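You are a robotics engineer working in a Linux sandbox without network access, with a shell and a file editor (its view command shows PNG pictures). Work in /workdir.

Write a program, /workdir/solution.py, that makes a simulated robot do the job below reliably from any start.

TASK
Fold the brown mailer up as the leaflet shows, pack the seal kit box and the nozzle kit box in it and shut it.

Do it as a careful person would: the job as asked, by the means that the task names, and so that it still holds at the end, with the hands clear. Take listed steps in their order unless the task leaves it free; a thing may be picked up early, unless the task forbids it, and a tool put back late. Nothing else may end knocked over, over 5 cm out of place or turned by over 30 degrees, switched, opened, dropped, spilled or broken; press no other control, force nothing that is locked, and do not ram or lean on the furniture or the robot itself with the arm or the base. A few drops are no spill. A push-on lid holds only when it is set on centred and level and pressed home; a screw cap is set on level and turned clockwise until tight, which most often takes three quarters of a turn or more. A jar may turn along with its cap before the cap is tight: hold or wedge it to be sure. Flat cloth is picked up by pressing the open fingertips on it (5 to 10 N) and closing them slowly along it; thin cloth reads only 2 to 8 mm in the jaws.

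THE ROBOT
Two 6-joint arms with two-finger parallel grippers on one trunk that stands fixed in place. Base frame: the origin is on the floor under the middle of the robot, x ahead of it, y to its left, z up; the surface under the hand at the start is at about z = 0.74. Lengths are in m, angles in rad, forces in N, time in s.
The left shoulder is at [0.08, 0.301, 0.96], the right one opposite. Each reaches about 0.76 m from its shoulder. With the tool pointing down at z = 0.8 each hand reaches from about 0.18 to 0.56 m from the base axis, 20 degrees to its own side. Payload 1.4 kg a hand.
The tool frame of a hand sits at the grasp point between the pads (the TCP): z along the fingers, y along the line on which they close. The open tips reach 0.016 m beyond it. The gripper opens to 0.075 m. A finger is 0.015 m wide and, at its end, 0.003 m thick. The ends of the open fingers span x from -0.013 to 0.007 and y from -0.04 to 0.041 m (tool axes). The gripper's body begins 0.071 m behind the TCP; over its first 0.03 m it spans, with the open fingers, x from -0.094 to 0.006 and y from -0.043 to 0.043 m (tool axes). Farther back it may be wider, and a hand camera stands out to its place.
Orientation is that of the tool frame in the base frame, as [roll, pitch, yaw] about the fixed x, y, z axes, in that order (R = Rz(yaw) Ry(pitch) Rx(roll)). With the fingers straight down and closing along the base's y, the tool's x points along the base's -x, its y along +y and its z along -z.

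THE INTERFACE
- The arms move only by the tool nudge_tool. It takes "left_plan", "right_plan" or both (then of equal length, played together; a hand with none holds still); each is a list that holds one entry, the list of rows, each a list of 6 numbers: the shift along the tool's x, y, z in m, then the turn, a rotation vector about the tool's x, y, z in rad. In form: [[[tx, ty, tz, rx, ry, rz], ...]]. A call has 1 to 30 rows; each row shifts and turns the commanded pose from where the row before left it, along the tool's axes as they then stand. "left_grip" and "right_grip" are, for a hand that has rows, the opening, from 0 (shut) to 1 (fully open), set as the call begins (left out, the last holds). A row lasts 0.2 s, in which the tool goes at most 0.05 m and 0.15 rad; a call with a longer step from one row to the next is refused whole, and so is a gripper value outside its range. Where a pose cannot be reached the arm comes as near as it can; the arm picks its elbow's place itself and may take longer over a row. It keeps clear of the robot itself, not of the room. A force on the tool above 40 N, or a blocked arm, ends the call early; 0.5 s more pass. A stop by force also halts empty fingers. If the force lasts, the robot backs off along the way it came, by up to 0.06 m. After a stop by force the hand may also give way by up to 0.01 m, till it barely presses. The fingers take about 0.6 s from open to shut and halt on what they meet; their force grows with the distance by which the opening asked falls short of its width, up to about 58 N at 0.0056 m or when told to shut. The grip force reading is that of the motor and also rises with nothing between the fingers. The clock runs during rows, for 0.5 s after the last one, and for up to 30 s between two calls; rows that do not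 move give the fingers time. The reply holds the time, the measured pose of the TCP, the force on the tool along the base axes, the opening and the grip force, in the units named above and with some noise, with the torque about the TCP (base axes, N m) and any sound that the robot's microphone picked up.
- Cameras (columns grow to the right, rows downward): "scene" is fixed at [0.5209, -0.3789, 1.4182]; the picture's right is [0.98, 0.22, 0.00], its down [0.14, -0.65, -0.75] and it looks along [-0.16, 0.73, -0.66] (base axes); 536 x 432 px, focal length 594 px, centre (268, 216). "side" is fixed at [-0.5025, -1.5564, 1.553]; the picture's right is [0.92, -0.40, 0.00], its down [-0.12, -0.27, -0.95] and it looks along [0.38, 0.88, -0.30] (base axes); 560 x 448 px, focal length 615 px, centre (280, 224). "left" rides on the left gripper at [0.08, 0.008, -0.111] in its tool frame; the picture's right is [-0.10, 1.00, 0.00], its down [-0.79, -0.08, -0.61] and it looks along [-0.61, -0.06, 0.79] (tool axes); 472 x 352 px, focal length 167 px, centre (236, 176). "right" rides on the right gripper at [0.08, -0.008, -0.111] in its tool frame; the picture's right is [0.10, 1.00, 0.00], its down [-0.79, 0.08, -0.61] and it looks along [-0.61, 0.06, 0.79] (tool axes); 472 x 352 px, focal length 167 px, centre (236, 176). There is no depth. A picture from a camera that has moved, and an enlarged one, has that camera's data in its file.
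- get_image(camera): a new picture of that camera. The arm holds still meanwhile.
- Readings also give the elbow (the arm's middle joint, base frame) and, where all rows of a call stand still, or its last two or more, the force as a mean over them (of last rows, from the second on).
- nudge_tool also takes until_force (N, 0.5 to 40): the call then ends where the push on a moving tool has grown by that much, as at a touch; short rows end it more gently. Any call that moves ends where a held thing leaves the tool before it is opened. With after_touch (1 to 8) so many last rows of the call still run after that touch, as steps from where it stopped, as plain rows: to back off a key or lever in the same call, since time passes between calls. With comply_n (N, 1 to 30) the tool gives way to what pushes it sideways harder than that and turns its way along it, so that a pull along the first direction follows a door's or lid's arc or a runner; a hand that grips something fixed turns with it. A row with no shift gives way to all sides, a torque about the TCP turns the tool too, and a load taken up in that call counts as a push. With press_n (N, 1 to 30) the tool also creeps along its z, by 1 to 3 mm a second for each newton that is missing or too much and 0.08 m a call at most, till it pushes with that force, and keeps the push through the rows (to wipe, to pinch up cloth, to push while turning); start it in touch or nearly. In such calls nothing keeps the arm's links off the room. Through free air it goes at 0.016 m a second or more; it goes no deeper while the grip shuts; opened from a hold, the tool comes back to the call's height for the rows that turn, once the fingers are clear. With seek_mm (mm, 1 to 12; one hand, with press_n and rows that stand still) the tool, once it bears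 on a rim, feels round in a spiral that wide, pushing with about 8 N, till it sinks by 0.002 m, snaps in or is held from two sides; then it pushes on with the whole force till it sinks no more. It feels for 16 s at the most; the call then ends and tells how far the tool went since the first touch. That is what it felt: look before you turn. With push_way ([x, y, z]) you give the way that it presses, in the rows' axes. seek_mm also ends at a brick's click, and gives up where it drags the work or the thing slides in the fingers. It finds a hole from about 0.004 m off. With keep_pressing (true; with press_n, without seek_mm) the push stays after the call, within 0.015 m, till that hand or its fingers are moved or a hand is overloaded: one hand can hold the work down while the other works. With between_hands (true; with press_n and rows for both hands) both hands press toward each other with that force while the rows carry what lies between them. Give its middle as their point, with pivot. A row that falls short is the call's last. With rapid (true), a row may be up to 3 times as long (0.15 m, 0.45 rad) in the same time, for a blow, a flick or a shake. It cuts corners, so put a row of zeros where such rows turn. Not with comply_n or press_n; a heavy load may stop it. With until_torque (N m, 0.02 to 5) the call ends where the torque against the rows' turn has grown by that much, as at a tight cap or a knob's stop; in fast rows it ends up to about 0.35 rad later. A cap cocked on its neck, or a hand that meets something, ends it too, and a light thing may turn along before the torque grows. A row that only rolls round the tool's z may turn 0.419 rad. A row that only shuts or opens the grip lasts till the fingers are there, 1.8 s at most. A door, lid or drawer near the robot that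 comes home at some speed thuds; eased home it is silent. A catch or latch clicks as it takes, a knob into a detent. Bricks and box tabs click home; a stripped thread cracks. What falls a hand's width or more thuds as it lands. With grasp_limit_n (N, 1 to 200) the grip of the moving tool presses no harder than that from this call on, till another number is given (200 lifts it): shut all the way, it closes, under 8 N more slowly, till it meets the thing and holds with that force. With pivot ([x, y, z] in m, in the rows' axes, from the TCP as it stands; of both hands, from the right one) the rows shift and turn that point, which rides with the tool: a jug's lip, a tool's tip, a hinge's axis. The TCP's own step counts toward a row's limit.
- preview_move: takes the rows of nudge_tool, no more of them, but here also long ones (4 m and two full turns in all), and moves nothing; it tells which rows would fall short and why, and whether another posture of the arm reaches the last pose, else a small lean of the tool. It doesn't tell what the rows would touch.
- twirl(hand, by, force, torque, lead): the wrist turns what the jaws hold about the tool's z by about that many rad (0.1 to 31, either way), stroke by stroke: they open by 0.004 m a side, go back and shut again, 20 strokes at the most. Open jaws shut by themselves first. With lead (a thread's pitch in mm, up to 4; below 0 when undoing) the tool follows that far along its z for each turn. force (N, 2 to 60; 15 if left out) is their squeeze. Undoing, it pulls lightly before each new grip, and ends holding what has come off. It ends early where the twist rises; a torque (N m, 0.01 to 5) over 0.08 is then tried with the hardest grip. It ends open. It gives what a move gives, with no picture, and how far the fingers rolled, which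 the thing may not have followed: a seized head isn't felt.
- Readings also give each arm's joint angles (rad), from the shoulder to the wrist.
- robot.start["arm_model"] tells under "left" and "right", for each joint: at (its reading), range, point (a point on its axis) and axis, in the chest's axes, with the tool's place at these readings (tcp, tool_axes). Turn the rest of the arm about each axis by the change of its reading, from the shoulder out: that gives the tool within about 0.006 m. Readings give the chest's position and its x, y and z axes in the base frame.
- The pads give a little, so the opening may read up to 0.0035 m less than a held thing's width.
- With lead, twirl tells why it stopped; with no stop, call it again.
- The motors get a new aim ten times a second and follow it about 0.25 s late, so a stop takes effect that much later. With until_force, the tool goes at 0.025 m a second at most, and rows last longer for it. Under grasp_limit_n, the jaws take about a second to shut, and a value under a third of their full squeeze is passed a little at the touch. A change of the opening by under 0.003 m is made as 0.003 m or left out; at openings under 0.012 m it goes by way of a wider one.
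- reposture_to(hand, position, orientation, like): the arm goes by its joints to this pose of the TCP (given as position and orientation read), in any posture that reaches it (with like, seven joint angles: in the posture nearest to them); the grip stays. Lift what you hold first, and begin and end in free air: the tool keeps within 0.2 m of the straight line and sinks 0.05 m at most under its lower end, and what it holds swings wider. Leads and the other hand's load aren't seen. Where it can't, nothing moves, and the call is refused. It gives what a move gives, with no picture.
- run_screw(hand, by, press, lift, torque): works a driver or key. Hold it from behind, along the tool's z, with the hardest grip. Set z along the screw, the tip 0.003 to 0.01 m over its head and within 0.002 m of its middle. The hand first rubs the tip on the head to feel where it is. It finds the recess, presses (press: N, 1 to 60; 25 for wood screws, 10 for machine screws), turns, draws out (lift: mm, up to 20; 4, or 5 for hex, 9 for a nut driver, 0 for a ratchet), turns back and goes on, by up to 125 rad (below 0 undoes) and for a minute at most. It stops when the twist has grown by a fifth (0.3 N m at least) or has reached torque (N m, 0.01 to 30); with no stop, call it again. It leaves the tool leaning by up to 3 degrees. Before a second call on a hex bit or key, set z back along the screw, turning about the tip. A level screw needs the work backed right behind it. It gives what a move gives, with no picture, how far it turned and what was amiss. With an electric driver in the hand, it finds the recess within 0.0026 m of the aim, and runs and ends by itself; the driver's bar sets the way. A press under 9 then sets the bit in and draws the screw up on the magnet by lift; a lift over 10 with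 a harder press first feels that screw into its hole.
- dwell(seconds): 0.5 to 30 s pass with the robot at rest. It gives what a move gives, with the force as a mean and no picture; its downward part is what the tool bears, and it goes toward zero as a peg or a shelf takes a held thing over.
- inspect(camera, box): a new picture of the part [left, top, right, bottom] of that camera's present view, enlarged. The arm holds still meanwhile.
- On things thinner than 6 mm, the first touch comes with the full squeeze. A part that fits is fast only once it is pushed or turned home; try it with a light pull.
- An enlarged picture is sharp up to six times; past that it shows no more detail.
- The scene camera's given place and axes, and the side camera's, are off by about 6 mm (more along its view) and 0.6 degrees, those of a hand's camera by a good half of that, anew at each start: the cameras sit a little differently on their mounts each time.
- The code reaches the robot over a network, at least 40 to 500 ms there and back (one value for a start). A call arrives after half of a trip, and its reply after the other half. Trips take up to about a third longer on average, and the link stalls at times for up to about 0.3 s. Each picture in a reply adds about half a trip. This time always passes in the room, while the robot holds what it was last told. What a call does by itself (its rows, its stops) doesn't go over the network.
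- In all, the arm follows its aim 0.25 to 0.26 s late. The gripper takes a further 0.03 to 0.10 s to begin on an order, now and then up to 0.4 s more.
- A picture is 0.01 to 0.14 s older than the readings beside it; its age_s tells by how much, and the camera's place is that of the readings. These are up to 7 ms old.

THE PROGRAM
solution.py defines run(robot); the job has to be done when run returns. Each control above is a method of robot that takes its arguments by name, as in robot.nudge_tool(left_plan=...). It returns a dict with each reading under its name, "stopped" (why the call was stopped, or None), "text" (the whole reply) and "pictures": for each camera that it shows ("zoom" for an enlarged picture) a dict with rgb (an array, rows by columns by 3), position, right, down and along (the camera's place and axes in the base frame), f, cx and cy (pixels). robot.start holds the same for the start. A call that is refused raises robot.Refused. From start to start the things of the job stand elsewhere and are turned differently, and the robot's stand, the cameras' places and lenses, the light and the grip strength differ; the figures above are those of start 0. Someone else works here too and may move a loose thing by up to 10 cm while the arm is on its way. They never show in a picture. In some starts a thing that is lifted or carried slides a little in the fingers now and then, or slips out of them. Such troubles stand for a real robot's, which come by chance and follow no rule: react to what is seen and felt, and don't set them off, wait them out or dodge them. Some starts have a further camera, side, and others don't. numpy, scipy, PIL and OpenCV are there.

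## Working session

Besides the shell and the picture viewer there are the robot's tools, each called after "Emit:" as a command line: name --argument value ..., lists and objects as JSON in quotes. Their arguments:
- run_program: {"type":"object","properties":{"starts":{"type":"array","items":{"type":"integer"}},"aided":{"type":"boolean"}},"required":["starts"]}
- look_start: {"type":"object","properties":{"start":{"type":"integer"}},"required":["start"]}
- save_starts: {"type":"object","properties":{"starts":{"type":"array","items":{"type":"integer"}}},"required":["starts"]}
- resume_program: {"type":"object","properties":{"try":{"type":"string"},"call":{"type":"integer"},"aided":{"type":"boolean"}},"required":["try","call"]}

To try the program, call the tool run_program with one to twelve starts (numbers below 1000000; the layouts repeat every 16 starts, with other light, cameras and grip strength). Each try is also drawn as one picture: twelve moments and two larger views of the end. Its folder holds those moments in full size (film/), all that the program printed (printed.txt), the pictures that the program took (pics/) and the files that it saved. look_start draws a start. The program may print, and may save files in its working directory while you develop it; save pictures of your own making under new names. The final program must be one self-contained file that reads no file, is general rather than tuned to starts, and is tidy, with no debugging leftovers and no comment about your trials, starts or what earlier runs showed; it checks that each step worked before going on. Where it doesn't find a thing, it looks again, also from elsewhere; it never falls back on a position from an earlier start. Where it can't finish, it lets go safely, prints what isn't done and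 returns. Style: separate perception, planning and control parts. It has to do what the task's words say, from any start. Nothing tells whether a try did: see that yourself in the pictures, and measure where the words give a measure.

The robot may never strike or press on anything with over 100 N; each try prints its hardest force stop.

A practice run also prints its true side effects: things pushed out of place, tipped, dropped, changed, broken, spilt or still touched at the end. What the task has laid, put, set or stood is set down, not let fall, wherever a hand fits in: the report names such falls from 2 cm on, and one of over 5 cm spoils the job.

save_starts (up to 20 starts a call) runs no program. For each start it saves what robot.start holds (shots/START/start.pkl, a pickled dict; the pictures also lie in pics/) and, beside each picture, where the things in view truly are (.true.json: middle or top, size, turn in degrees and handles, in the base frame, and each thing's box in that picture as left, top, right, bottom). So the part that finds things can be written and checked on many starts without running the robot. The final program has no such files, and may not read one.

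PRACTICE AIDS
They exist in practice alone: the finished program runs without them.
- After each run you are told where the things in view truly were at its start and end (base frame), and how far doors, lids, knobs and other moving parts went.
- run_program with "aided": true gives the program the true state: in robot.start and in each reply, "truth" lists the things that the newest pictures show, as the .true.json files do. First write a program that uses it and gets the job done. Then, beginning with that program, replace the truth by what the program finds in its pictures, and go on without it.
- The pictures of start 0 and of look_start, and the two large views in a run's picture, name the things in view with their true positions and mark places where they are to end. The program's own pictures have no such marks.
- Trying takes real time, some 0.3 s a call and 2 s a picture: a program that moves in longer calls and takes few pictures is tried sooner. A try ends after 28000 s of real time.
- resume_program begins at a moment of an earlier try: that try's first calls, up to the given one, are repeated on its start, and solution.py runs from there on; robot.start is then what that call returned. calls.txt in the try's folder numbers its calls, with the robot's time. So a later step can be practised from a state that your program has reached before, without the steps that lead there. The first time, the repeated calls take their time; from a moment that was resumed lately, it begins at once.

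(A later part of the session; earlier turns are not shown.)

```bash
cd /workdir && cat p/f_plan.py
```

```text
# ======================================================================================
# Planning: what is where, and clear ways for the arms
# ======================================================================================

class Ground:
    """A map of the table's plane: where the table is, and how high whatever stands round the work place may be."""
    CELL = 10
    CELLS = map_cells(CELL)

    def __init__(self, heights, table):
        self.heights, self.table = heights, table
        self.tops = np.full(heights.shape, -1000.0)
        for cells, drop in ((1, 0), (2, 15), (3, 40)):
            spread = cv2.dilate(heights, cv2.getStructuringElement(cv2.MORPH_ELLIPSE, (2 * cells + 1,) * 2))
            self.tops = np.maximum(self.tops, np.where(spread > 0, TABLE_Z + spread - drop, -1000))

    @classmethod
    def within(cls, points, margin=0.0):
        """The cells within the hull of these points."""
        sides = ConvexHull(points[:, :2]).equations
        return (cls.CELLS @ sides[:, :2].T + sides[:, 2] <= margin).all(-1)

    @classmethod
    def around(cls, bare):
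        """Only the bare table and the gap between it and the robot are free. The broader a thing, the higher it may be."""
        regions, _ = ndimage.label(bare)
        bare = regions == np.bincount(regions[bare]).argmax()
        table = cls.within(cls.CELLS[bare], -cls.CELL)
        gap = cls.within(np.vstack([cls.CELLS[bare], block((-200, -560), (TRUNK_FRONT + 60, 560))])) & ~table
        gap &= ndimage.binary_propagation(cls.CELLS[..., 0] < TRUNK_FRONT, mask=gap & ~bare) | bare
        depth = ndimage.distance_transform_edt(~(bare | gap)) * cls.CELL
        return cls(np.where(depth > 0, np.clip(3.5 * (depth - cls.CELL), 30, 290), 0), table | bare)

    def with_kits(self, kits):
        heights = self.heights.copy()
        for kit in kits:
            corners = apply(kit.place, kit.corners)
            heights = np.maximum(heights, self.within(corners) * (corners[:, 2].max() - TABLE_Z))
        return Ground(heights, self.table)

    def at(self, values, points):
        cells = np.rint((points[..., :2] - self.CELLS[0, 0]) / self.CELL).astype(int)
        return values.ravel()[np.ravel_multi_index((cells[..., 0], cells[..., 1]), values.shape, "clip")]

    def clearance(self, points):
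        return (points[..., 2] - self.at(self.tops, points)).min(-1)


@dataclass
class Scene:
    """The mailer's pose and crease angles, what lies in it (points in its frame), and the surroundings."""
    mailer: np.ndarray
    angles: dict
    ground: Ground
    contents: np.ndarray = field(default_factory=lambda: np.zeros((0, 3)))

    def points(self):
        return apply(self.mailer, np.vstack([card_points(self.angles), self.contents]))


def room_clearance(parts, ground):
    """Room left between an arm and the table, the things on it and the robot's own trunk, columns and mast."""
    fingers, palm, wrist, forearm = parts_points(parts[:2]), *(parts_points([part]) for part in parts[2:])
    every, hand = np.concatenate([fingers, palm, wrist, forearm], -2), np.concatenate([fingers, palm], -2)
    return np.min([np.maximum(every[..., 0] - TRUNK_FRONT, every[..., 2] - TRUNK_TOP).min(-1) - 20,
                   np.hypot(hand[..., 0] - SHOULDER["left"][0], np.abs(hand[..., 1]) - SHOULDER["left"][1]).min(-1) - 95,
                   np.hypot(every[..., 0], every[..., 1]).min(-1) - 70,
                   every[..., fingers.shape[-2]:, 2].min(-1) - TABLE_Z - 4, ground.clearance(every)], 0)


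def arm_gap(parts, other):
    """Room left between an arm and the points of the other one, beyond what the robot insists on."""
    hand, arm = other
    return np.min([parts_distance(parts[:2], hand) - 12, parts_distance(parts[2:3], hand) - 22, parts_distance(parts[3:], hand) - 32,
                   parts_distance(parts[:3], arm) - 32, parts_distance(parts[3:], arm) - 50], 0)


class Router:
    """Finds ways through free air for one arm while everything else stands still."""
    ROOM = 12

    def __init__(self, hand, opening, scene, other_arm, load=None):
        self.hand, self.opening, self.ground, self.other_arm = hand, opening, scene.ground, other_arm
        self.card, self.load = scene.points(), load
        self.random = np.random.default_rng(0)

    def clearance(self, q, stride=3):
        parts = arm_parts(self.hand, q, self.opening)
        room = [parts_distance(parts, self.card[::stride]) - BOARD / 2, room_clearance(parts, self.ground) + 8,
                arm_gap(parts, self.other_arm) + 8, place_of(parts[2][1])[..., 2] - TABLE_Z,
                np.where(joint_margin(q) > .05, np.inf, -100)]
        if self.load:
            solid, grip = self.load
            places = parts[2][1] @ grip
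            points = apply(places, solid.points)
            room += [solid.distance(places, self.card[::stride]), self.ground.clearance(points),
                     points[..., 2].min(-1) - TABLE_Z]
        return np.min(room, 0)

    def way_out(self, q, bends=2):
        """Corner points of the way from a tight place into free air that keeps the most room, in few straight pieces."""
        tool, steps = forward(self.hand, q), np.arange(0, 160, 6.0)
        here = self.clearance(q[None], 1)[0]
        if here > self.ROOM + 3:
            return [q]
        ways = vec(*[(0, 0, -1)] + [way for way in itertools.product((0, 1, -1), (0, 1, -1), (-3, -1.2, -.3)) if any(way[:2])])
        ways = np.vstack([unit(ways) @ tool[:3, :3].T, Z])
        paths = solve(self.hand, pose(ways[:, None] * steps[:, None]) @ tool)
        room = np.array([self.clearance(path, 1) for path in paths])
        least = np.minimum.accumulate(np.c_[room[:, 1], room[:, 1:]], 1)
        score = np.minimum(least - here, 2) - .004 * steps - .1 * np.linalg.norm(ways - ways[0], axis=1)[:, None]
        usable = least > min(here - 1.5, 3)
        done = usable & (room > self.ROOM + 3)
        if done.any():
            return [q, paths.reshape(-1, 6)[np.where(done, score, -np.inf).argmax()]]
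        usable[:, :2] = False
        if not bends or not usable.any():
            raise Trouble(f"the {self.hand} hand has no clear way in or out")
        return [q] + self.way_out(paths.reshape(-1, 6)[np.where(usable, score + room + .05 * steps, -np.inf).argmax()], bends - 1)

    @staticmethod
    def line(a, b):
        return np.linspace(a, b, int(np.abs((b - a) * (5, 5, 4, 3, 2.5, 1.2)).sum() * 6) + 2)

    def free(self, a, b):
        return self.clearance(self.line(a, b)).min() > self.ROOM

    def connect(self, start, goal):
        """Corner points of a way between two postures, found by growing a tree from each."""
        if self.free(start, goal):
            return [start, goal]
        trees = [[(start, None)], [(goal, None)]]
        for attempt in range(1200):
            aim = start + self.random.random() * (goal - start) + self.random.normal(0, .25 + attempt / 1500, 6)
            ends = []
            for tree in trees[::1 if attempt % 2 else -1]:
                near = min(tree, key=lambda node: np.abs(node[0] - aim).sum())
                line = self.line(near[0], aim)
                reached = np.argmin(np.r_[self.clearance(line)[1:] > self.ROOM, False])
                if not reached:
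                    break
                tree.append((line[reached], near))
                ends.append(line[reached])
                aim = ends[0]
            if len(ends) == 2 and np.allclose(*ends):
                return self.shorten(self.branch(trees[0][-1])[::-1] + self.branch(trees[1][-1])[1:])
        raise Trouble(f"the {self.hand} arm has no clear way")

    @staticmethod
    def branch(node):
        return [node[0]] + (Router.branch(node[1]) if node[1] else [])

    def shorten(self, corners):
        for _ in range(3):
            points = [p for a, b in zip(corners, corners[1:]) for p in np.linspace(a, b, 3, endpoint=False)] + corners[-1:]
            corners, at = points[:1], 0
            while at < len(points) - 1:
                at = next((k for k in range(len(points) - 1, at + 1, -1) if self.free(points[at], points[k])), at + 1)
                corners.append(points[at])
        return corners

    def route(self, start, goal):
        """Hand poses for the way through free air, and for the way in to the goal."""
        leave, arrive = self.way_out(start), self.way_out(goal)[::-1]
        corners = self.connect(leave[-1], arrive[0])
        through = leave + [q for a, b in zip(corners, corners[1:]) for q in self.line(a, b)[1:]]
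        return forward(self.hand, np.array(through)), forward(self.hand, np.array(arrive))


# ======================================================================================
# Planning: choosing among ways to make a stroke
# ======================================================================================

@dataclass
class Strokes:
    """Candidates for one stroke of a hand, in the mailer's frame. Axis 0 counts candidates, axis 1 stations.

    `states` are the crease angles at each station. The fingertips may touch the panels in `touched`,
    and the whole fingers those in `held`.
    """
    tools: np.ndarray
    openings: np.ndarray
    states: list
    cost: np.ndarray
    touched: tuple = ()
    held: tuple = ()
    notes: dict = field(default_factory=dict)

    def __post_init__(self):
        self.openings = np.broadcast_to(self.openings, self.tools.shape[:2]).astype(float)
        self.cost = np.broadcast_to(self.cost, len(self.tools)).astype(float)

    def __len__(self):
        return len(self.tools)

    def __getitem__(self, which):
        return replace(self, tools=self.tools[which], openings=self.openings[which], cost=self.cost[which],
                       notes={name: values[which] for name, values in self.notes.items()})

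    def keep(self, room, least, enough, weight):
        """Drops the candidates with too little room and charges the others for what they lack."""
        return replace(self, cost=self.cost + weight * (1 - np.minimum(room / enough, 1)) ** 2)[room >= least]

    def __add__(self, other):
        def both(a, b):
            return np.concatenate([a, b])
        return replace(self, tools=both(self.tools, other.tools), openings=both(self.openings, other.openings),
                       cost=both(self.cost, other.cost), notes={name: both(self.notes[name], other.notes[name]) for name in self.notes})

    def first_notes(self):
        return {name: values[0] for name, values in self.notes.items()}

    def best(self, count):
        return self[np.argsort(self.cost)[:count]]


def clear_of_card(strokes, hand, contents):
    """The candidates whose hand touches the card only where it should."""
    room = np.full(len(strokes), np.inf)
    for station in np.argsort(-np.abs(np.arange(len(strokes.states)) - len(strokes.states) / 2)):
        alive = np.flatnonzero(room >= 1)
        state = strokes.states[station]
        others = [name for name in PANELS if name not in strokes.touched + strokes.held]
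        apart_from, touched = np.vstack([card_points(state, others), contents]), card_points(state, strokes.touched)
        everything = np.vstack([card_points(state), contents])[::3]
        for some in np.array_split(alive, len(alive) // 200 + 1) if len(alive) else ():
            tools = strokes.tools[some, station]
            fingers = finger_parts(tools, strokes.openings[some, station])
            tips = cKDTree(np.vstack([place_of(places) for _, places in fingers]))
            near = np.vstack([apart_from[tips.query(apart_from, distance_upper_bound=125)[0] < 125],
                              touched[tips.query(touched)[0] > 18]])
            room[some] = np.min([room[some], parts_distance(fingers, near) - BOARD / 2,
                                 (PALM[hand].distance(tools, everything) - BOARD / 2) * .6 - 1], 0)
    return strokes.keep(room, 1, 8, 3)


def within_reach(strokes, hand, mailer):
    margin = joint_margin(solve(hand, mailer @ strokes.tools)).min(1)
    return strokes.keep(margin, .08, .3, 1.5)


def clear_of_room(strokes, hand, scene):
    parts = arm_parts(hand, solve(hand, scene.mailer @ strokes.tools), strokes.openings)
    return strokes.keep(room_clearance(parts, scene.ground).min(1), 0, 15, 1.5)


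def arm_clear_of_card(strokes, hand, scene):
    room = np.full(len(strokes), np.inf)
    for station, state in enumerate(strokes.states):
        parts = arm_parts(hand, solve(hand, scene.mailer @ strokes.tools[:, station]), 0.0)
        room = np.minimum(room, parts_distance(parts[3:], apply(scene.mailer, card_points(state)[::5])))
    return strokes.keep(room, 8, 20, 1)


def feasible(strokes, hand, scene):
    """The candidates that this arm can make, cheapest first."""
    strokes = clear_of_room(within_reach(strokes, hand, scene.mailer), hand, scene)
    return arm_clear_of_card(clear_of_card(strokes, hand, scene.contents).best(300), hand, scene).best(300)


def swept_points(strokes, hand, mailer, until=None):
    """Points on the arm through the stations of the first candidate."""
    parts = arm_parts(hand, solve(hand, mailer @ strokes.tools[0, :until]), strokes.openings[0, :until])
    return arm_points(parts)


def clear_of_arm(strokes, hand, mailer, other_arm):
    parts = arm_parts(hand, solve(hand, mailer @ strokes.tools[:, 0]), strokes.openings[:, 0])
    return strokes.keep(arm_gap(parts, other_arm), 0, 20, 1.5)


# ======================================================================================
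# Planning: where to look from
# ======================================================================================

def in_sight(cameras, points):
    """The share of these points that a hand's camera sees past its own fingers."""
    local = apply(inverse(cameras), points)
    across, down = np.moveaxis(local[..., :2] / np.maximum(local[..., 2:], 1), -1, 0)
    return ((np.abs(across) < 1.3) & (down > -1) & (down < np.where(np.abs(across) > .95, .6, -.14))).mean(-1)


def free_poses(hand, low, high, most_lean, count):
    """Hand poses of all sorts within a box that the arm reaches easily."""
    random, (axes, _) = np.random.default_rng(0), attitudes(most_lean)
    tools = pose(random.uniform(low, high, (count, 3)), random.choice(axes, count))
    return tools[joint_margin(solve(hand, tools)) > .16]


def survey_poses(hand, mount, router, blank, count):
    """Poses, as unlike each other as can be, from which a hand's camera sees much of the flat blank."""
    outline = apply(blank, OUTLINES[1:].reshape(-1, 3)[::3])
    middle = (outline.mean(0) * 2 + (380, 0, TABLE_Z)) / 3
    tools = free_poses(hand, (250, middle[1] - 230, TABLE_Z + 75), middle + (170, 230, 190), 50, 12000)
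    tools = tools[np.argsort(-in_sight(tools @ mount, outline) + np.linalg.norm(place_of(tools) - middle, axis=1) / 1500)[:len(tools) // 5]]
    tools = tools[router.clearance(solve(hand, tools)) > 23]
    if len(tools) < count:
        raise Trouble(f"the {hand} hand cannot look at the blank")
    q, chosen = solve(hand, tools) * (2.5, 1.5, 1.2, 1.2, 1.2, .7), [0]
    while len(chosen) < count:
        chosen.append(np.linalg.norm(q[:, None] - q[chosen], axis=-1).min(1).argmax())
    return tools[sorted(chosen, key=lambda number: q[number, 5])]


def lookout(hand, mount, router, target, watcher):
    """A pose at its own side from which a hand's camera sees these points without hiding them from the watcher."""
    side, middle = -MIRROR[hand], (target.min(0) + target.max(0)) / 2
    tools = free_poses(hand, (210, middle[1] + side * 440 - 110, TABLE_Z + 110), (480, middle[1] + side * 440 + 110, TABLE_Z + 240), 40, 12000)
    eyes = place_of(tools @ mount) - middle
    cost = (6 * (1 - in_sight(tools @ mount, target[::len(target) // 30 + 1])) + ((np.linalg.norm(eyes, axis=1) - 480) / 120) ** 2 +
            ((np.degrees(np.arcsin(unit(eyes)[:, 2])) - 36) / 14) ** 2 + 2 * (1 + tools[:, 2, 2]) + (solve(hand, tools)[:, 5] / 2) ** 2)
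    tools, cost = tools[np.argsort(cost)[:250]], np.sort(cost)[:250]
    q, target = solve(hand, tools), target[::len(target) // 60 + 1]
    sight_lines = np.linspace(target, target + 520 * unit(watcher - target), 14).reshape(-1, 3)
    cost += np.where(router.clearance(q) > 23, 0, np.inf) + 4 * (parts_distance(arm_parts(hand, q, FULL_OPENING), sight_lines) < 12)
    if not np.isfinite(cost).any():
        raise Trouble(f"the {hand} arm has no place to wait")
    return tools[cost.argmin()]
```

```bash
cd /workdir && cat p/g_strokes.py
```

```text
# ======================================================================================
# Planning: the strokes that fold the card
# ======================================================================================

UPRIGHT = 95        # a wall is stood up a little past the vertical


def sprung_back(bend):
    """The angle at which a crease comes to rest after being held at this one."""
    return .65 * max(bend - 12, 0)


@dataclass
class Roll:
    """One hand raises a flap: a finger pins the card behind the crease while the other carries the edge round.

    The hand leans over and back several times, and takes the edge higher up on its finger each time.
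    """
    flap: str
    length: float           # from the crease to the edge that is pushed
    spots: tuple            # places along the crease
    lean: float
    end: float
    held: tuple
    rest: float = 0.0       # the flap's angle before the lean

    @property
    def behind(self):
        """How far behind the crease the card is pinned."""
        return min(FULL_OPENING - 4.5 - self.length * cos(max(self.rest - 12, 0)), 20)

    def carried(self, lean):
        """The angle to which the flap is carried if its edge does not slide on the finger."""
        return min(self.end, lean + np.degrees(np.arcsin(min(1, sin(self.rest) + self.behind / self.length * sin(lean)))))

    def opening(self, lean, angle):
        return max(self.behind * cos(lean) + self.length * cos(angle - lean), BOARD)

    def tool(self, notes, lean, opening, height=0.0):
        """The hand's pose, and the point of it that pins the card."""
        panel = PANELS[self.flap]
        spot, flip, pitch = (np.asarray(notes[name]) for name in ("spot", "flip", "pitch"))
        across = np.multiply.outer(flip, panel.axis)
        upright = pose(axes=np.stack([across, np.cross(-Z, across), np.broadcast_to(-Z, across.shape)], -1))
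        pin = np.stack([TIP_HALF_WIDTH * np.sign(pitch), -np.sign(upright[..., :3, 1] @ panel.out) * opening / 2, 0 * flip], -1)
        on_card = panel.pivot - self.behind * panel.out + np.multiply.outer(spot, np.abs(panel.axis)) + (BOARD / 2 + height) * Z
        return pose(on_card) @ turn(panel.axis, lean) @ upright @ turn(Y, -pitch) @ pose(-pin), pin

    def strokes(self, angles):
        notes = dict(zip(("spot", "flip", "pitch"), grid(self.spots, (1, -1), np.arange(-40, 46, 5))))
        first, last = replace(self, rest=angles[self.flap]), replace(self, rest=sprung_back(self.end) / 2)
        lean, rest = self.lean, sprung_back(self.end)
        stations = [(first, 0, FULL_OPENING, 30, first.rest), (first, -3, FULL_OPENING, 0, first.rest),
                    (first, lean, self.opening(lean, lean), 0, lean), (last, 0, FULL_OPENING, 0, last.rest),
                    (last, lean, last.opening(lean, self.end), 0, self.end), (last, lean / 2, FULL_OPENING, 5, rest)]
        return Strokes(np.stack([station[0].tool(notes, *station[1:4])[0] for station in stations], 1),
                       [station[2] for station in stations], [{**angles, self.flap: station[4]} for station in stations],
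                       (notes["pitch"] / 35) ** 2, held=self.held, notes=notes)


def edge_grasps(notes, y, outward):
    """Hand poses that take a panel of the flat blank by its faces, over an edge that runs along x."""
    across = np.multiply.outer(notes["flip"], X)
    inward = np.broadcast_to(-outward * Y, across.shape)
    axes = np.stack([across, np.cross(inward, across), inward], -1)
    return pose(np.multiply.outer(notes["x"], X) + (0, y, BOARD / 2), axes) @ turn(Y, notes["pitch"])


def wall_holds(angles):
    """Ways to take the raised front wall by its faces."""
    notes = dict(zip(("x", "flip", "pitch"), grid((-50, -28, 28, 50), (1, -1), (-30, -15, 0, 15, 30))))
    states = [{**angles, "front": angle} for angle in [np.clip(angles["front"], 80, 90)] * 2 + [UPRIGHT] * 2]
    tools = np.stack([panel_poses(state)["front"] @ edge_grasps(notes, 24 - LID_Y, -1) for state in states], 1)
    tools[:, [0, -1]] = tools[:, [0, -1]] @ pose(-40 * Z)
    return Strokes(tools, 26, states, (notes["pitch"] / 35) ** 2 + (notes["x"] / 100) ** 2, held=("front",), notes=notes)


@lru_cache
def attitudes(most_lean=60):
    """Hand orientations all round, leaning up to so far from straight down, with their leans."""
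    rows = [(lean, toward, roll) for lean in np.arange(0, most_lean + 1, 10.0)
            for toward in np.linspace(0, 360, max(1, round(28 * sin(lean))), endpoint=False) for roll in range(0, 360, 15)]
    lean, toward, roll = np.array(rows).T
    return turn(heading(toward + 90), lean) @ turn(Z, roll) @ TOOL_DOWN, lean


def crease_moment(flap, angle, rest):
    """What it takes to hold a crease at this angle, in N mm."""
    panel = PANELS[flap]
    length = np.ptp(panel.outline[np.abs((panel.outline - panel.hinge) @ panel.outward) < 2] @ panel.axis[:2])
    return .022 * length * max(0, angle - max(rest, sprung_back(angle)))


def shank(pad, back):
    """Points along the edges of the lower part of the fingers; pad and back scale a finger's thickness along y."""
    return np.vstack([along_edges([(x0, y * TIP_THICKNESS, 0), (x1, y * 7.5, -31), (x2, y * 16, -63)], 3.5, False)
                      for x0, x1, x2 in ((6.3, 6.3, 6.3), (-6, -31, -63)) for y in (pad, back)])


def from_behind(flap, place, axes, spot, points, gap=0.0):
    """Poses with these axes at which the points just touch the outer face of a panel, their origin behind `spot`."""
    axes = pose(axes=inverse(place) @ axes)
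    points = points @ axes[..., :3, :3].swapaxes(-1, -2)
    depth = np.where(PANELS[flap].covers(points[..., :2] + spot[..., None, :]), points[..., 2], 0).max(-1)
    return place @ pose(np.concatenate([spot, -(depth + gap)[..., None]], -1), axes)


@dataclass
class Sweep:
    """The shut fingers push a flap round its crease from behind while the other hand holds the card down."""
    flap: str
    spots: tuple            # where the fingertips push, as points of the flat blank
    end: float
    angles: dict

    def state(self, angle):
        return {**self.angles, self.flap: angle}

    def axes(self, notes, angle):
        crease = panel_poses(self.angles)[self.flap][:3, :3] @ PANELS[self.flap].axis
        return turn(crease, notes["follow"] * (angle - self.angles[self.flap])) @ notes["axes"]

    def tool(self, notes, angle, gap=0.0):
        return from_behind(self.flap, panel_poses(self.state(angle))[self.flap], self.axes(notes, angle), notes["spot"], shank(1, -1), gap)

    def normal(self, angle):
        return panel_poses(self.state(angle))[self.flap][:3, 2]

    def force(self, notes, angle):
        panel = PANELS[self.flap]
        lever = (notes["spot"] - panel.hinge) @ panel.outward
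        return crease_moment(self.flap, angle, self.angles[self.flap]) / lever * self.normal(angle)

    def strokes(self):
        axes, _ = attitudes()
        which, spot, follow = grid(range(len(axes)), range(len(self.spots)), (0, .2, .4, .6))
        notes = {"axes": axes[which.astype(int)], "spot": vec(*self.spots)[spot.astype(int)], "follow": follow}
        stations = [(self.angles[self.flap], 8)] + [(angle, 0) for angle in np.linspace(self.angles[self.flap], self.end, 5)]
        tips_lead = np.all([self.axes(notes, angle)[:, :3, 2] @ self.normal(angle) > sin(np.interp(angle, (0, 110), (-25, 12)))
                            for angle, _ in stations], 0)
        notes = {name: values[tips_lead] for name, values in notes.items()}
        tools = np.stack([self.tool(notes, *station) for station in stations], 1)
        return Strokes(tools, 0, [self.state(angle) for angle, _ in stations],
                       (1 + tools[:, :, 2, 2]).mean(1) + .2 * spot[tips_lead] + .5 * notes["follow"], held=(self.flap,), notes=notes)


@dataclass
class Hoist:
    """One hand takes the raised tuck flap, draws the lid and the back wall up by it and bows the wall over."""
    angles: dict
    DEPTH = 30
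    FARTHEST = 8            # the station at which the crease is left to set

    def stations(self, lean):
        """Angles of back wall, lid and tuck flap, and the force across the lid."""
        way = [(self.angles["back"], 0, lean, 0), (15, 6, lean, 1), (35, 7, lean, 1.2), (55, 7, lean, 1.3), (75, 7, lean / 2, 1.4),
               (95, 6, 0, 1.6), (114, 5, 5, 1.8), (130, 5, 15, 1.9), (146, 5, 28, 2), (115, 2, 12, .8), (88, 0, 0, 0)]
        return [(back, lid, 90 + lean - back - lid, force) for back, lid, lean, force in way]

    def state(self, station):
        return {**self.angles, **dict(zip(("back", "lid", "tuck"), station))}

    def tool(self, notes, station):
        return panel_poses(self.state(station))["tuck"] @ edge_grasps(notes, TUCK_END - self.DEPTH, 1)

    @staticmethod
    def force(station):
        return apply(turn(X, station[0] + station[1]), (0, .5, station[3]))

    def strokes(self, lean):
        notes = dict(zip(("x", "flip", "pitch"), grid((-30, 0, 30), (1, -1), (-30, -15, 0, 15, 30))))
        notes["lean"] = np.full(len(notes["x"]), float(lean))
        stations = self.stations(lean)
        stations = stations[:1] + stations + stations[-1:]
        tools = np.stack([self.tool(notes, station) for station in stations], 1)
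        tools[:, [0, -1]] = tools[:, [0, -1]] @ pose(-(self.DEPTH + 10) * Z)
        return Strokes(tools, [56, 56] + [BOARD] * (len(stations) - 3) + [30], [self.state(station) for station in stations],
                       (notes["pitch"] / 30) ** 2 + (notes["x"] / 40) ** 2 + (lean / 30) ** 2, held=("tuck",), notes=notes)


@dataclass
class Wrap:
    """One finger scoops a side up and rolls its inner wall over; the other backs the outer wall for the pinch."""
    side: str
    angles: dict

    def stations(self):
        """Angle of the outer wall, fold of the inner wall against it, the hand's lean, and its opening unless that follows."""
        rise = [(outer, 0, lean, 0) for outer, lean in np.linspace((self.angles[self.side + " outer"], 55), (92, 45), 6)]
        return rise + [(92, 15, 45, 25), (91, 35, 45, 55), (90, 55, 45, 75), (90, 74, 45, None), (90, 90, 40, None),
                       (90, 105, 34, None), (90, 120, 27, None), (90, 135, 18, None), (90, 150, 8, None),
                       (90, 160, 5, None), (90, 167, 3, None), (90, 174, 1, None), (90, 180, 0, None)]

    def state(self, station):
        top = np.interp(station[1], (0, 110, 160, 180), (0, 98, 98, 90))
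        return {**self.angles, self.side + " outer": station[0], self.side + " top": top, self.side + " inner": station[1] - top}

    def tool(self, notes, station, gap=0.0):
        """The hand's pose and opening."""
        s, (_, _, lean, opening), flip, flap = SIDES[self.side], station, np.asarray(notes["flip"]), self.side + " inner"
        axes = turn(Y, s * lean) @ turn(Z, 90 * s * flip) @ TOOL_DOWN @ turn(Y, notes["pitch"])
        reach = np.interp(station[1], (120, 150), (199, 214))      # pushed high up, the tab would jam on the floor
        spot = np.stack([np.full(flip.shape, s * reach), notes["y"]], -1)
        finger = shank(0, 1) * np.stack([flip ** 0, flip, flip ** 0], -1)[..., None, :]
        tool = from_behind(flap, panel_poses(self.state(station))[flap], axes, spot, finger, gap)
        if opening is None:
            opening = np.minimum((OUTER_X + BOARD / 2 - s * tool[..., 0, 3]) / cos(lean), FULL_OPENING)
        return tool @ pose(np.multiply.outer(-flip * opening / 2, Y)), opening + 0 * flip

    def force(self, station):
        outer, fold, _, opening = station
        return turn(PANELS[self.side + " outer"].axis, outer + fold)[:3, 2] * (0 if opening is None else 1.8 if fold else .7)

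    def rolled(self, tool, angle):
        """The pinching hand, rolled inward about the wall's top edge. That drags the inner wall down into its slot."""
        edge = vec(SIDES[self.side] * (OUTER_X + BOARD / 2), 0, WALL_HEIGHT + BOARD / 2)
        return pose(edge) @ turn(Y, -SIDES[self.side] * angle) @ pose(-edge) @ tool

    def strokes(self):
        notes = dict(zip(("y", "flip", "pitch"), grid(range(-24, 13, 3), (1, -1), range(-40, 41, 5))))
        stations = self.stations()[::2]
        tools, openings = (np.stack(part, 1) for part in zip(self.tool(notes, stations[0], 7), *(self.tool(notes, station) for station in stations)))
        tools = np.concatenate([pose(35 * SIDES[self.side] * X + 8 * Z) @ tools[:, :1], tools, self.rolled(tools[:, -1:], 10)], 1)
        states = [self.angles] * 2 + [self.state(station) for station in stations + stations[-1:]]
        return Strokes(tools, np.c_[openings[:, 0], openings, openings[:, -1] + 20], states,
                       (notes["pitch"] / 35) ** 2 + (notes["y"] / 30) ** 2, touched=("floor",),
                       held=tuple(f"{self.side} {name}" for name in ("outer", "top", "inner", "front ear", "back ear")), notes=notes)


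@dataclass
class Tuck:
    """One hand shuts the lid. The back of one finger buckles the tuck flap forward and its tip presses it under.

    The other finger closes in on the lid, and the wedge between them is led down till the flap is inside the front wall.
    The first finger then lets go, and the second presses the lid home.
    """
    angles: dict
    REACH = 39              # from the flap's crease to the fingertip
    FLAT = 50               # the hand's lean while the finger lies on the flap's edge

    def stations(self):
        """Angles of the lid and the tuck flap, the hand's lean, the gap behind the lid, and the downward force."""
        lid, tuck, flat = self.angles["lid"], self.angles["tuck"], self.FLAT
        curl = [(lid, tuck, flat, 75, 0), (6, 18, flat, 75, 1.3), (7, 36, flat, 75, 1.8), (8, 55, flat, 75, 2.2), (11, 72, flat - 4, 75, 2.8),
                (14, 88, 28, 40, 3.3), (17, 103, 10, 14, 3.9), (20, 114, -4, 4, 4.5)]
        lower = [(lid, 122, lid - 29, 0, force) for lid, force in ((25, 5), (35, 5), (45, 4.4), (55, 4.2), (63, 4.2))]
        return [station for station in curl if station[1] >= tuck] + lower + [(64, 102, 20, 0, 5.5), (66, 101, 8, 0, 5.5), (78, 96, 0, 0, 6), (92, 88, 0, 0, 7)]

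    def state(self, station):
        wings = {side + " wing": max(self.angles[side + " wing"], 90 if station[0] > 20 else 0) for side in SIDES}
        return {**self.angles, **wings, "lid": station[0], "tuck": station[1]}

    def tool(self, notes, station, lift=0.0):
        """The hand's pose, its opening, and the point of it that bears on the card."""
        lid, tuck, lean, gap, _ = station
        poses, flip = panel_poses(self.state(station)), np.asarray(notes["flip"])
        if lid > 63:
            spot, opening, finger = apply(poses["lid"], (0, TUCK_Y - self.REACH, 0)), np.interp(lid, (64, 66), (56, FULL_OPENING)), 1
        else:
            slope, beyond = max(lean + 9.5 - lid - tuck, 0), TUCK_END - TUCK_Y - self.REACH
            spot = apply(poses["tuck"], (0, TUCK_END - beyond * cos(slope), -beyond * sin(slope))) + TIP_THICKNESS * sin(max(lean, 0)) * Z
            opening, finger = min(apply(inverse(poses["lid"]), spot)[2] / max(cos(lid - lean), .1) + gap, 56), -1
        at = np.stack([TIP_HALF_WIDTH * np.sign(notes["pitch"]), finger * flip * opening / 2, 0 * flip], -1)
        axes = turn(X, lean) @ turn(Z, 90 - 90 * flip) @ TOOL_DOWN @ turn(Y, -notes["pitch"])
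        return pose(spot + np.multiply.outer(notes["x"], X) + lift * Z) @ axes @ pose(-at), opening, at

    def strokes(self):
        notes = dict(zip(("x", "flip", "pitch"), grid((-20, 0, 20), (1, -1), range(-30, 31, 10))))
        stations = self.stations()
        stations = [(stations[0], 14)] + [(station, 0) for station in stations] + [(stations[-1], 20)]
        tools, openings, _ = zip(*(self.tool(notes, *station) for station in stations))
        return Strokes(np.stack(tools, 1), openings, [self.state(station) for station, _ in stations],
                       (notes["pitch"] / 20) ** 2 + (notes["x"] / 30) ** 2, held=("tuck", "lid", "front"), notes=notes)


def rocked(side, angle):
    """The mailer's place when it is tipped onto one side, which bends that side's crease against the table."""
    edge = vec(SIDES[side] * OUTER_X, 0, 0)
    return pose(edge + min(angle / 5, 3) * Z) @ turn(Y, SIDES[side] * angle) @ pose(-edge)


def ear_holds(wall, side, angles):
    """Ways to stand the front or back wall upright by one of its ears."""
    ear, outward = f"{side} {wall} ear", PANELS[wall].outward[1]
    notes = dict(zip(("x", "flip", "pitch"), grid(SIDES[side] * vec(112, 119), (1, -1), range(-60, 61, 5))))
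    states = [angles] * 2 + [{**angles, wall: angle, ear: 90} for angle in ((angles[wall] + UPRIGHT) / 2, UPRIGHT, UPRIGHT)]
    tools = np.stack([panel_poses(state)[ear] @ edge_grasps(notes, outward * 91, outward) for state in states], 1)
    tools[:, [0, -1]] = tools[:, [0, -1]] @ pose(-32 * Z)
    return Strokes(tools, (24, 24, BOARD, BOARD, 24), states, (1 + tools[:, :, 2, 2]).mean(1), held=(ear,), notes=notes)


def kit_moves(kit, level, scene):
    """Ways to take a kit box across its width and lay it in the middle of the mailer, `level` above its floor."""
    notes = dict(zip(("flip", "pitch", "turn"), grid((0, 180), range(-55, 56, 5), (0, 180))))
    grasps = pose(np.multiply.outer(5 + TIP_HALF_WIDTH * np.abs(sin(notes["pitch"])), Z)) @ turn(Z, notes["flip"]) @ TOOL_DOWN @ turn(Y, notes["pitch"])
    taken = inverse(scene.mailer) @ kit.place @ grasps
    placed = pose((0, -3, BOARD + level), turn(Z, notes["turn"])) @ grasps
    over = pose((0, -9, 72 - level)) @ placed
    width = kit.size[1]
    return Strokes(np.stack([pose(45 * Z) @ taken, taken, over, placed, placed, over], 1),
                   (FULL_OPENING, FULL_OPENING, width, width, width + 8, width + 8), [{**scene.angles, "lid": -2}] * 6,
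                   (notes["pitch"] / 35) ** 2, touched=("floor",), notes=notes)


def pins(spots, states, most_lean=40):
    """Ways to hold the card down with the shut fingertips. Each spot is a point, with a cost for holding there."""
    axes, lean = (values[::2] for values in attitudes(most_lean))
    spot, which = (values.astype(int) for values in grid(range(len(spots)), range(len(axes))))
    spots, axes = vec(*spots)[spot], axes[which]
    corner = -np.clip(axes[:, 2, :3] * 8, -1, 1) * (TIP_HALF_WIDTH, TIP_THICKNESS, 0)
    tools = pose(spots[:, :3], axes) @ pose(-corner)
    return Strokes(np.repeat(tools[:, None], len(states), 1), 0, states, spots[:, 3] + (lean[which] / 45) ** 2,
                   touched=("floor",) + tuple(f"{side} {name}" for side in SIDES for name in ("outer", "top", "inner")), notes={"at": corner})


def wall_pinches(states):
    """Ways to hold the mailer still by its front wall."""
    notes = dict(zip(("x", "flip", "pitch"), grid((-58, -45, -28, 28, 45, 58), (1, -1), range(-45, 46, 15))))
    tools = panel_poses({"front": 90})["front"] @ edge_grasps(notes, 24 - LID_Y, -1)
    return Strokes(np.repeat(tools[:, None], len(states), 1), 22, states, (notes["pitch"] / 45) ** 2, held=("front",))


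def choose_hold(routes, scene):
    """The first of these routes, each a list of places, along which a hand can lead the mailer; that hand and its hold."""
    holds = wall_holds(scene.angles)
    clear = {hand: clear_of_card(holds, hand, scene.contents) for hand in HANDS}
    for places in map(np.array, routes):
        options = []
        for hand, hold in clear.items():
            tools = np.concatenate([hold.tools[:, :1], places @ hold.tools[:, 1:2], places[-1] @ hold.tools[:, 2:]], 1)
            moved = replace(hold, tools=tools, openings=hold.openings[0, 0])
            options.append((hand, clear_of_room(within_reach(moved, hand, scene.mailer), hand, scene).best(1)))
        options = [option for option in options if len(option[1])]
        if options:
            return places, *min(options, key=lambda option: option[1].cost[0])
    raise Trouble("no arm can lead the mailer that way")


def choose_pair(strokes, holds, scene, until=None):
    """The hand and candidate for a stroke, and the candidate for the other hand to hold the card meanwhile."""
    best, least = None, np.inf
    for hand in HANDS:
        options = feasible(strokes, hand, scene)
        holders = feasible(holds, OTHER[hand], scene) if len(options) else []
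        log('   options', hand, len(options), options.cost[:1], len(holders))
        for number in np.unique(np.geomspace(1, len(options), 14).astype(int) - 1) if len(holders) else ():
            option = options[number:number + 1]
            if option.cost[0] + holders.cost[0] < least:
                hold = clear_of_arm(holders, OTHER[hand], scene.mailer, swept_points(option, hand, scene.mailer, until)).best(1)
                if len(hold) and option.cost[0] + hold.cost[0] < least:
                    best, least = (hand, option, hold), option.cost[0] + hold.cost[0]
    if best is None:
        raise Trouble("the arms cannot make the stroke together")
    return best


def choose(kinds, scene):
    """Of several kinds of stroke, each with its candidates: the kind, the hand and the candidate that do best."""
    options = [(kind, hand, feasible(strokes, hand, scene)[:1]) for kind, strokes in kinds for hand in HANDS]
    options = [option for option in options if len(option[2])]
    if not options:
        raise Trouble("no arm can make the stroke")
    return min(options, key=lambda option: option[2].cost[0])
```

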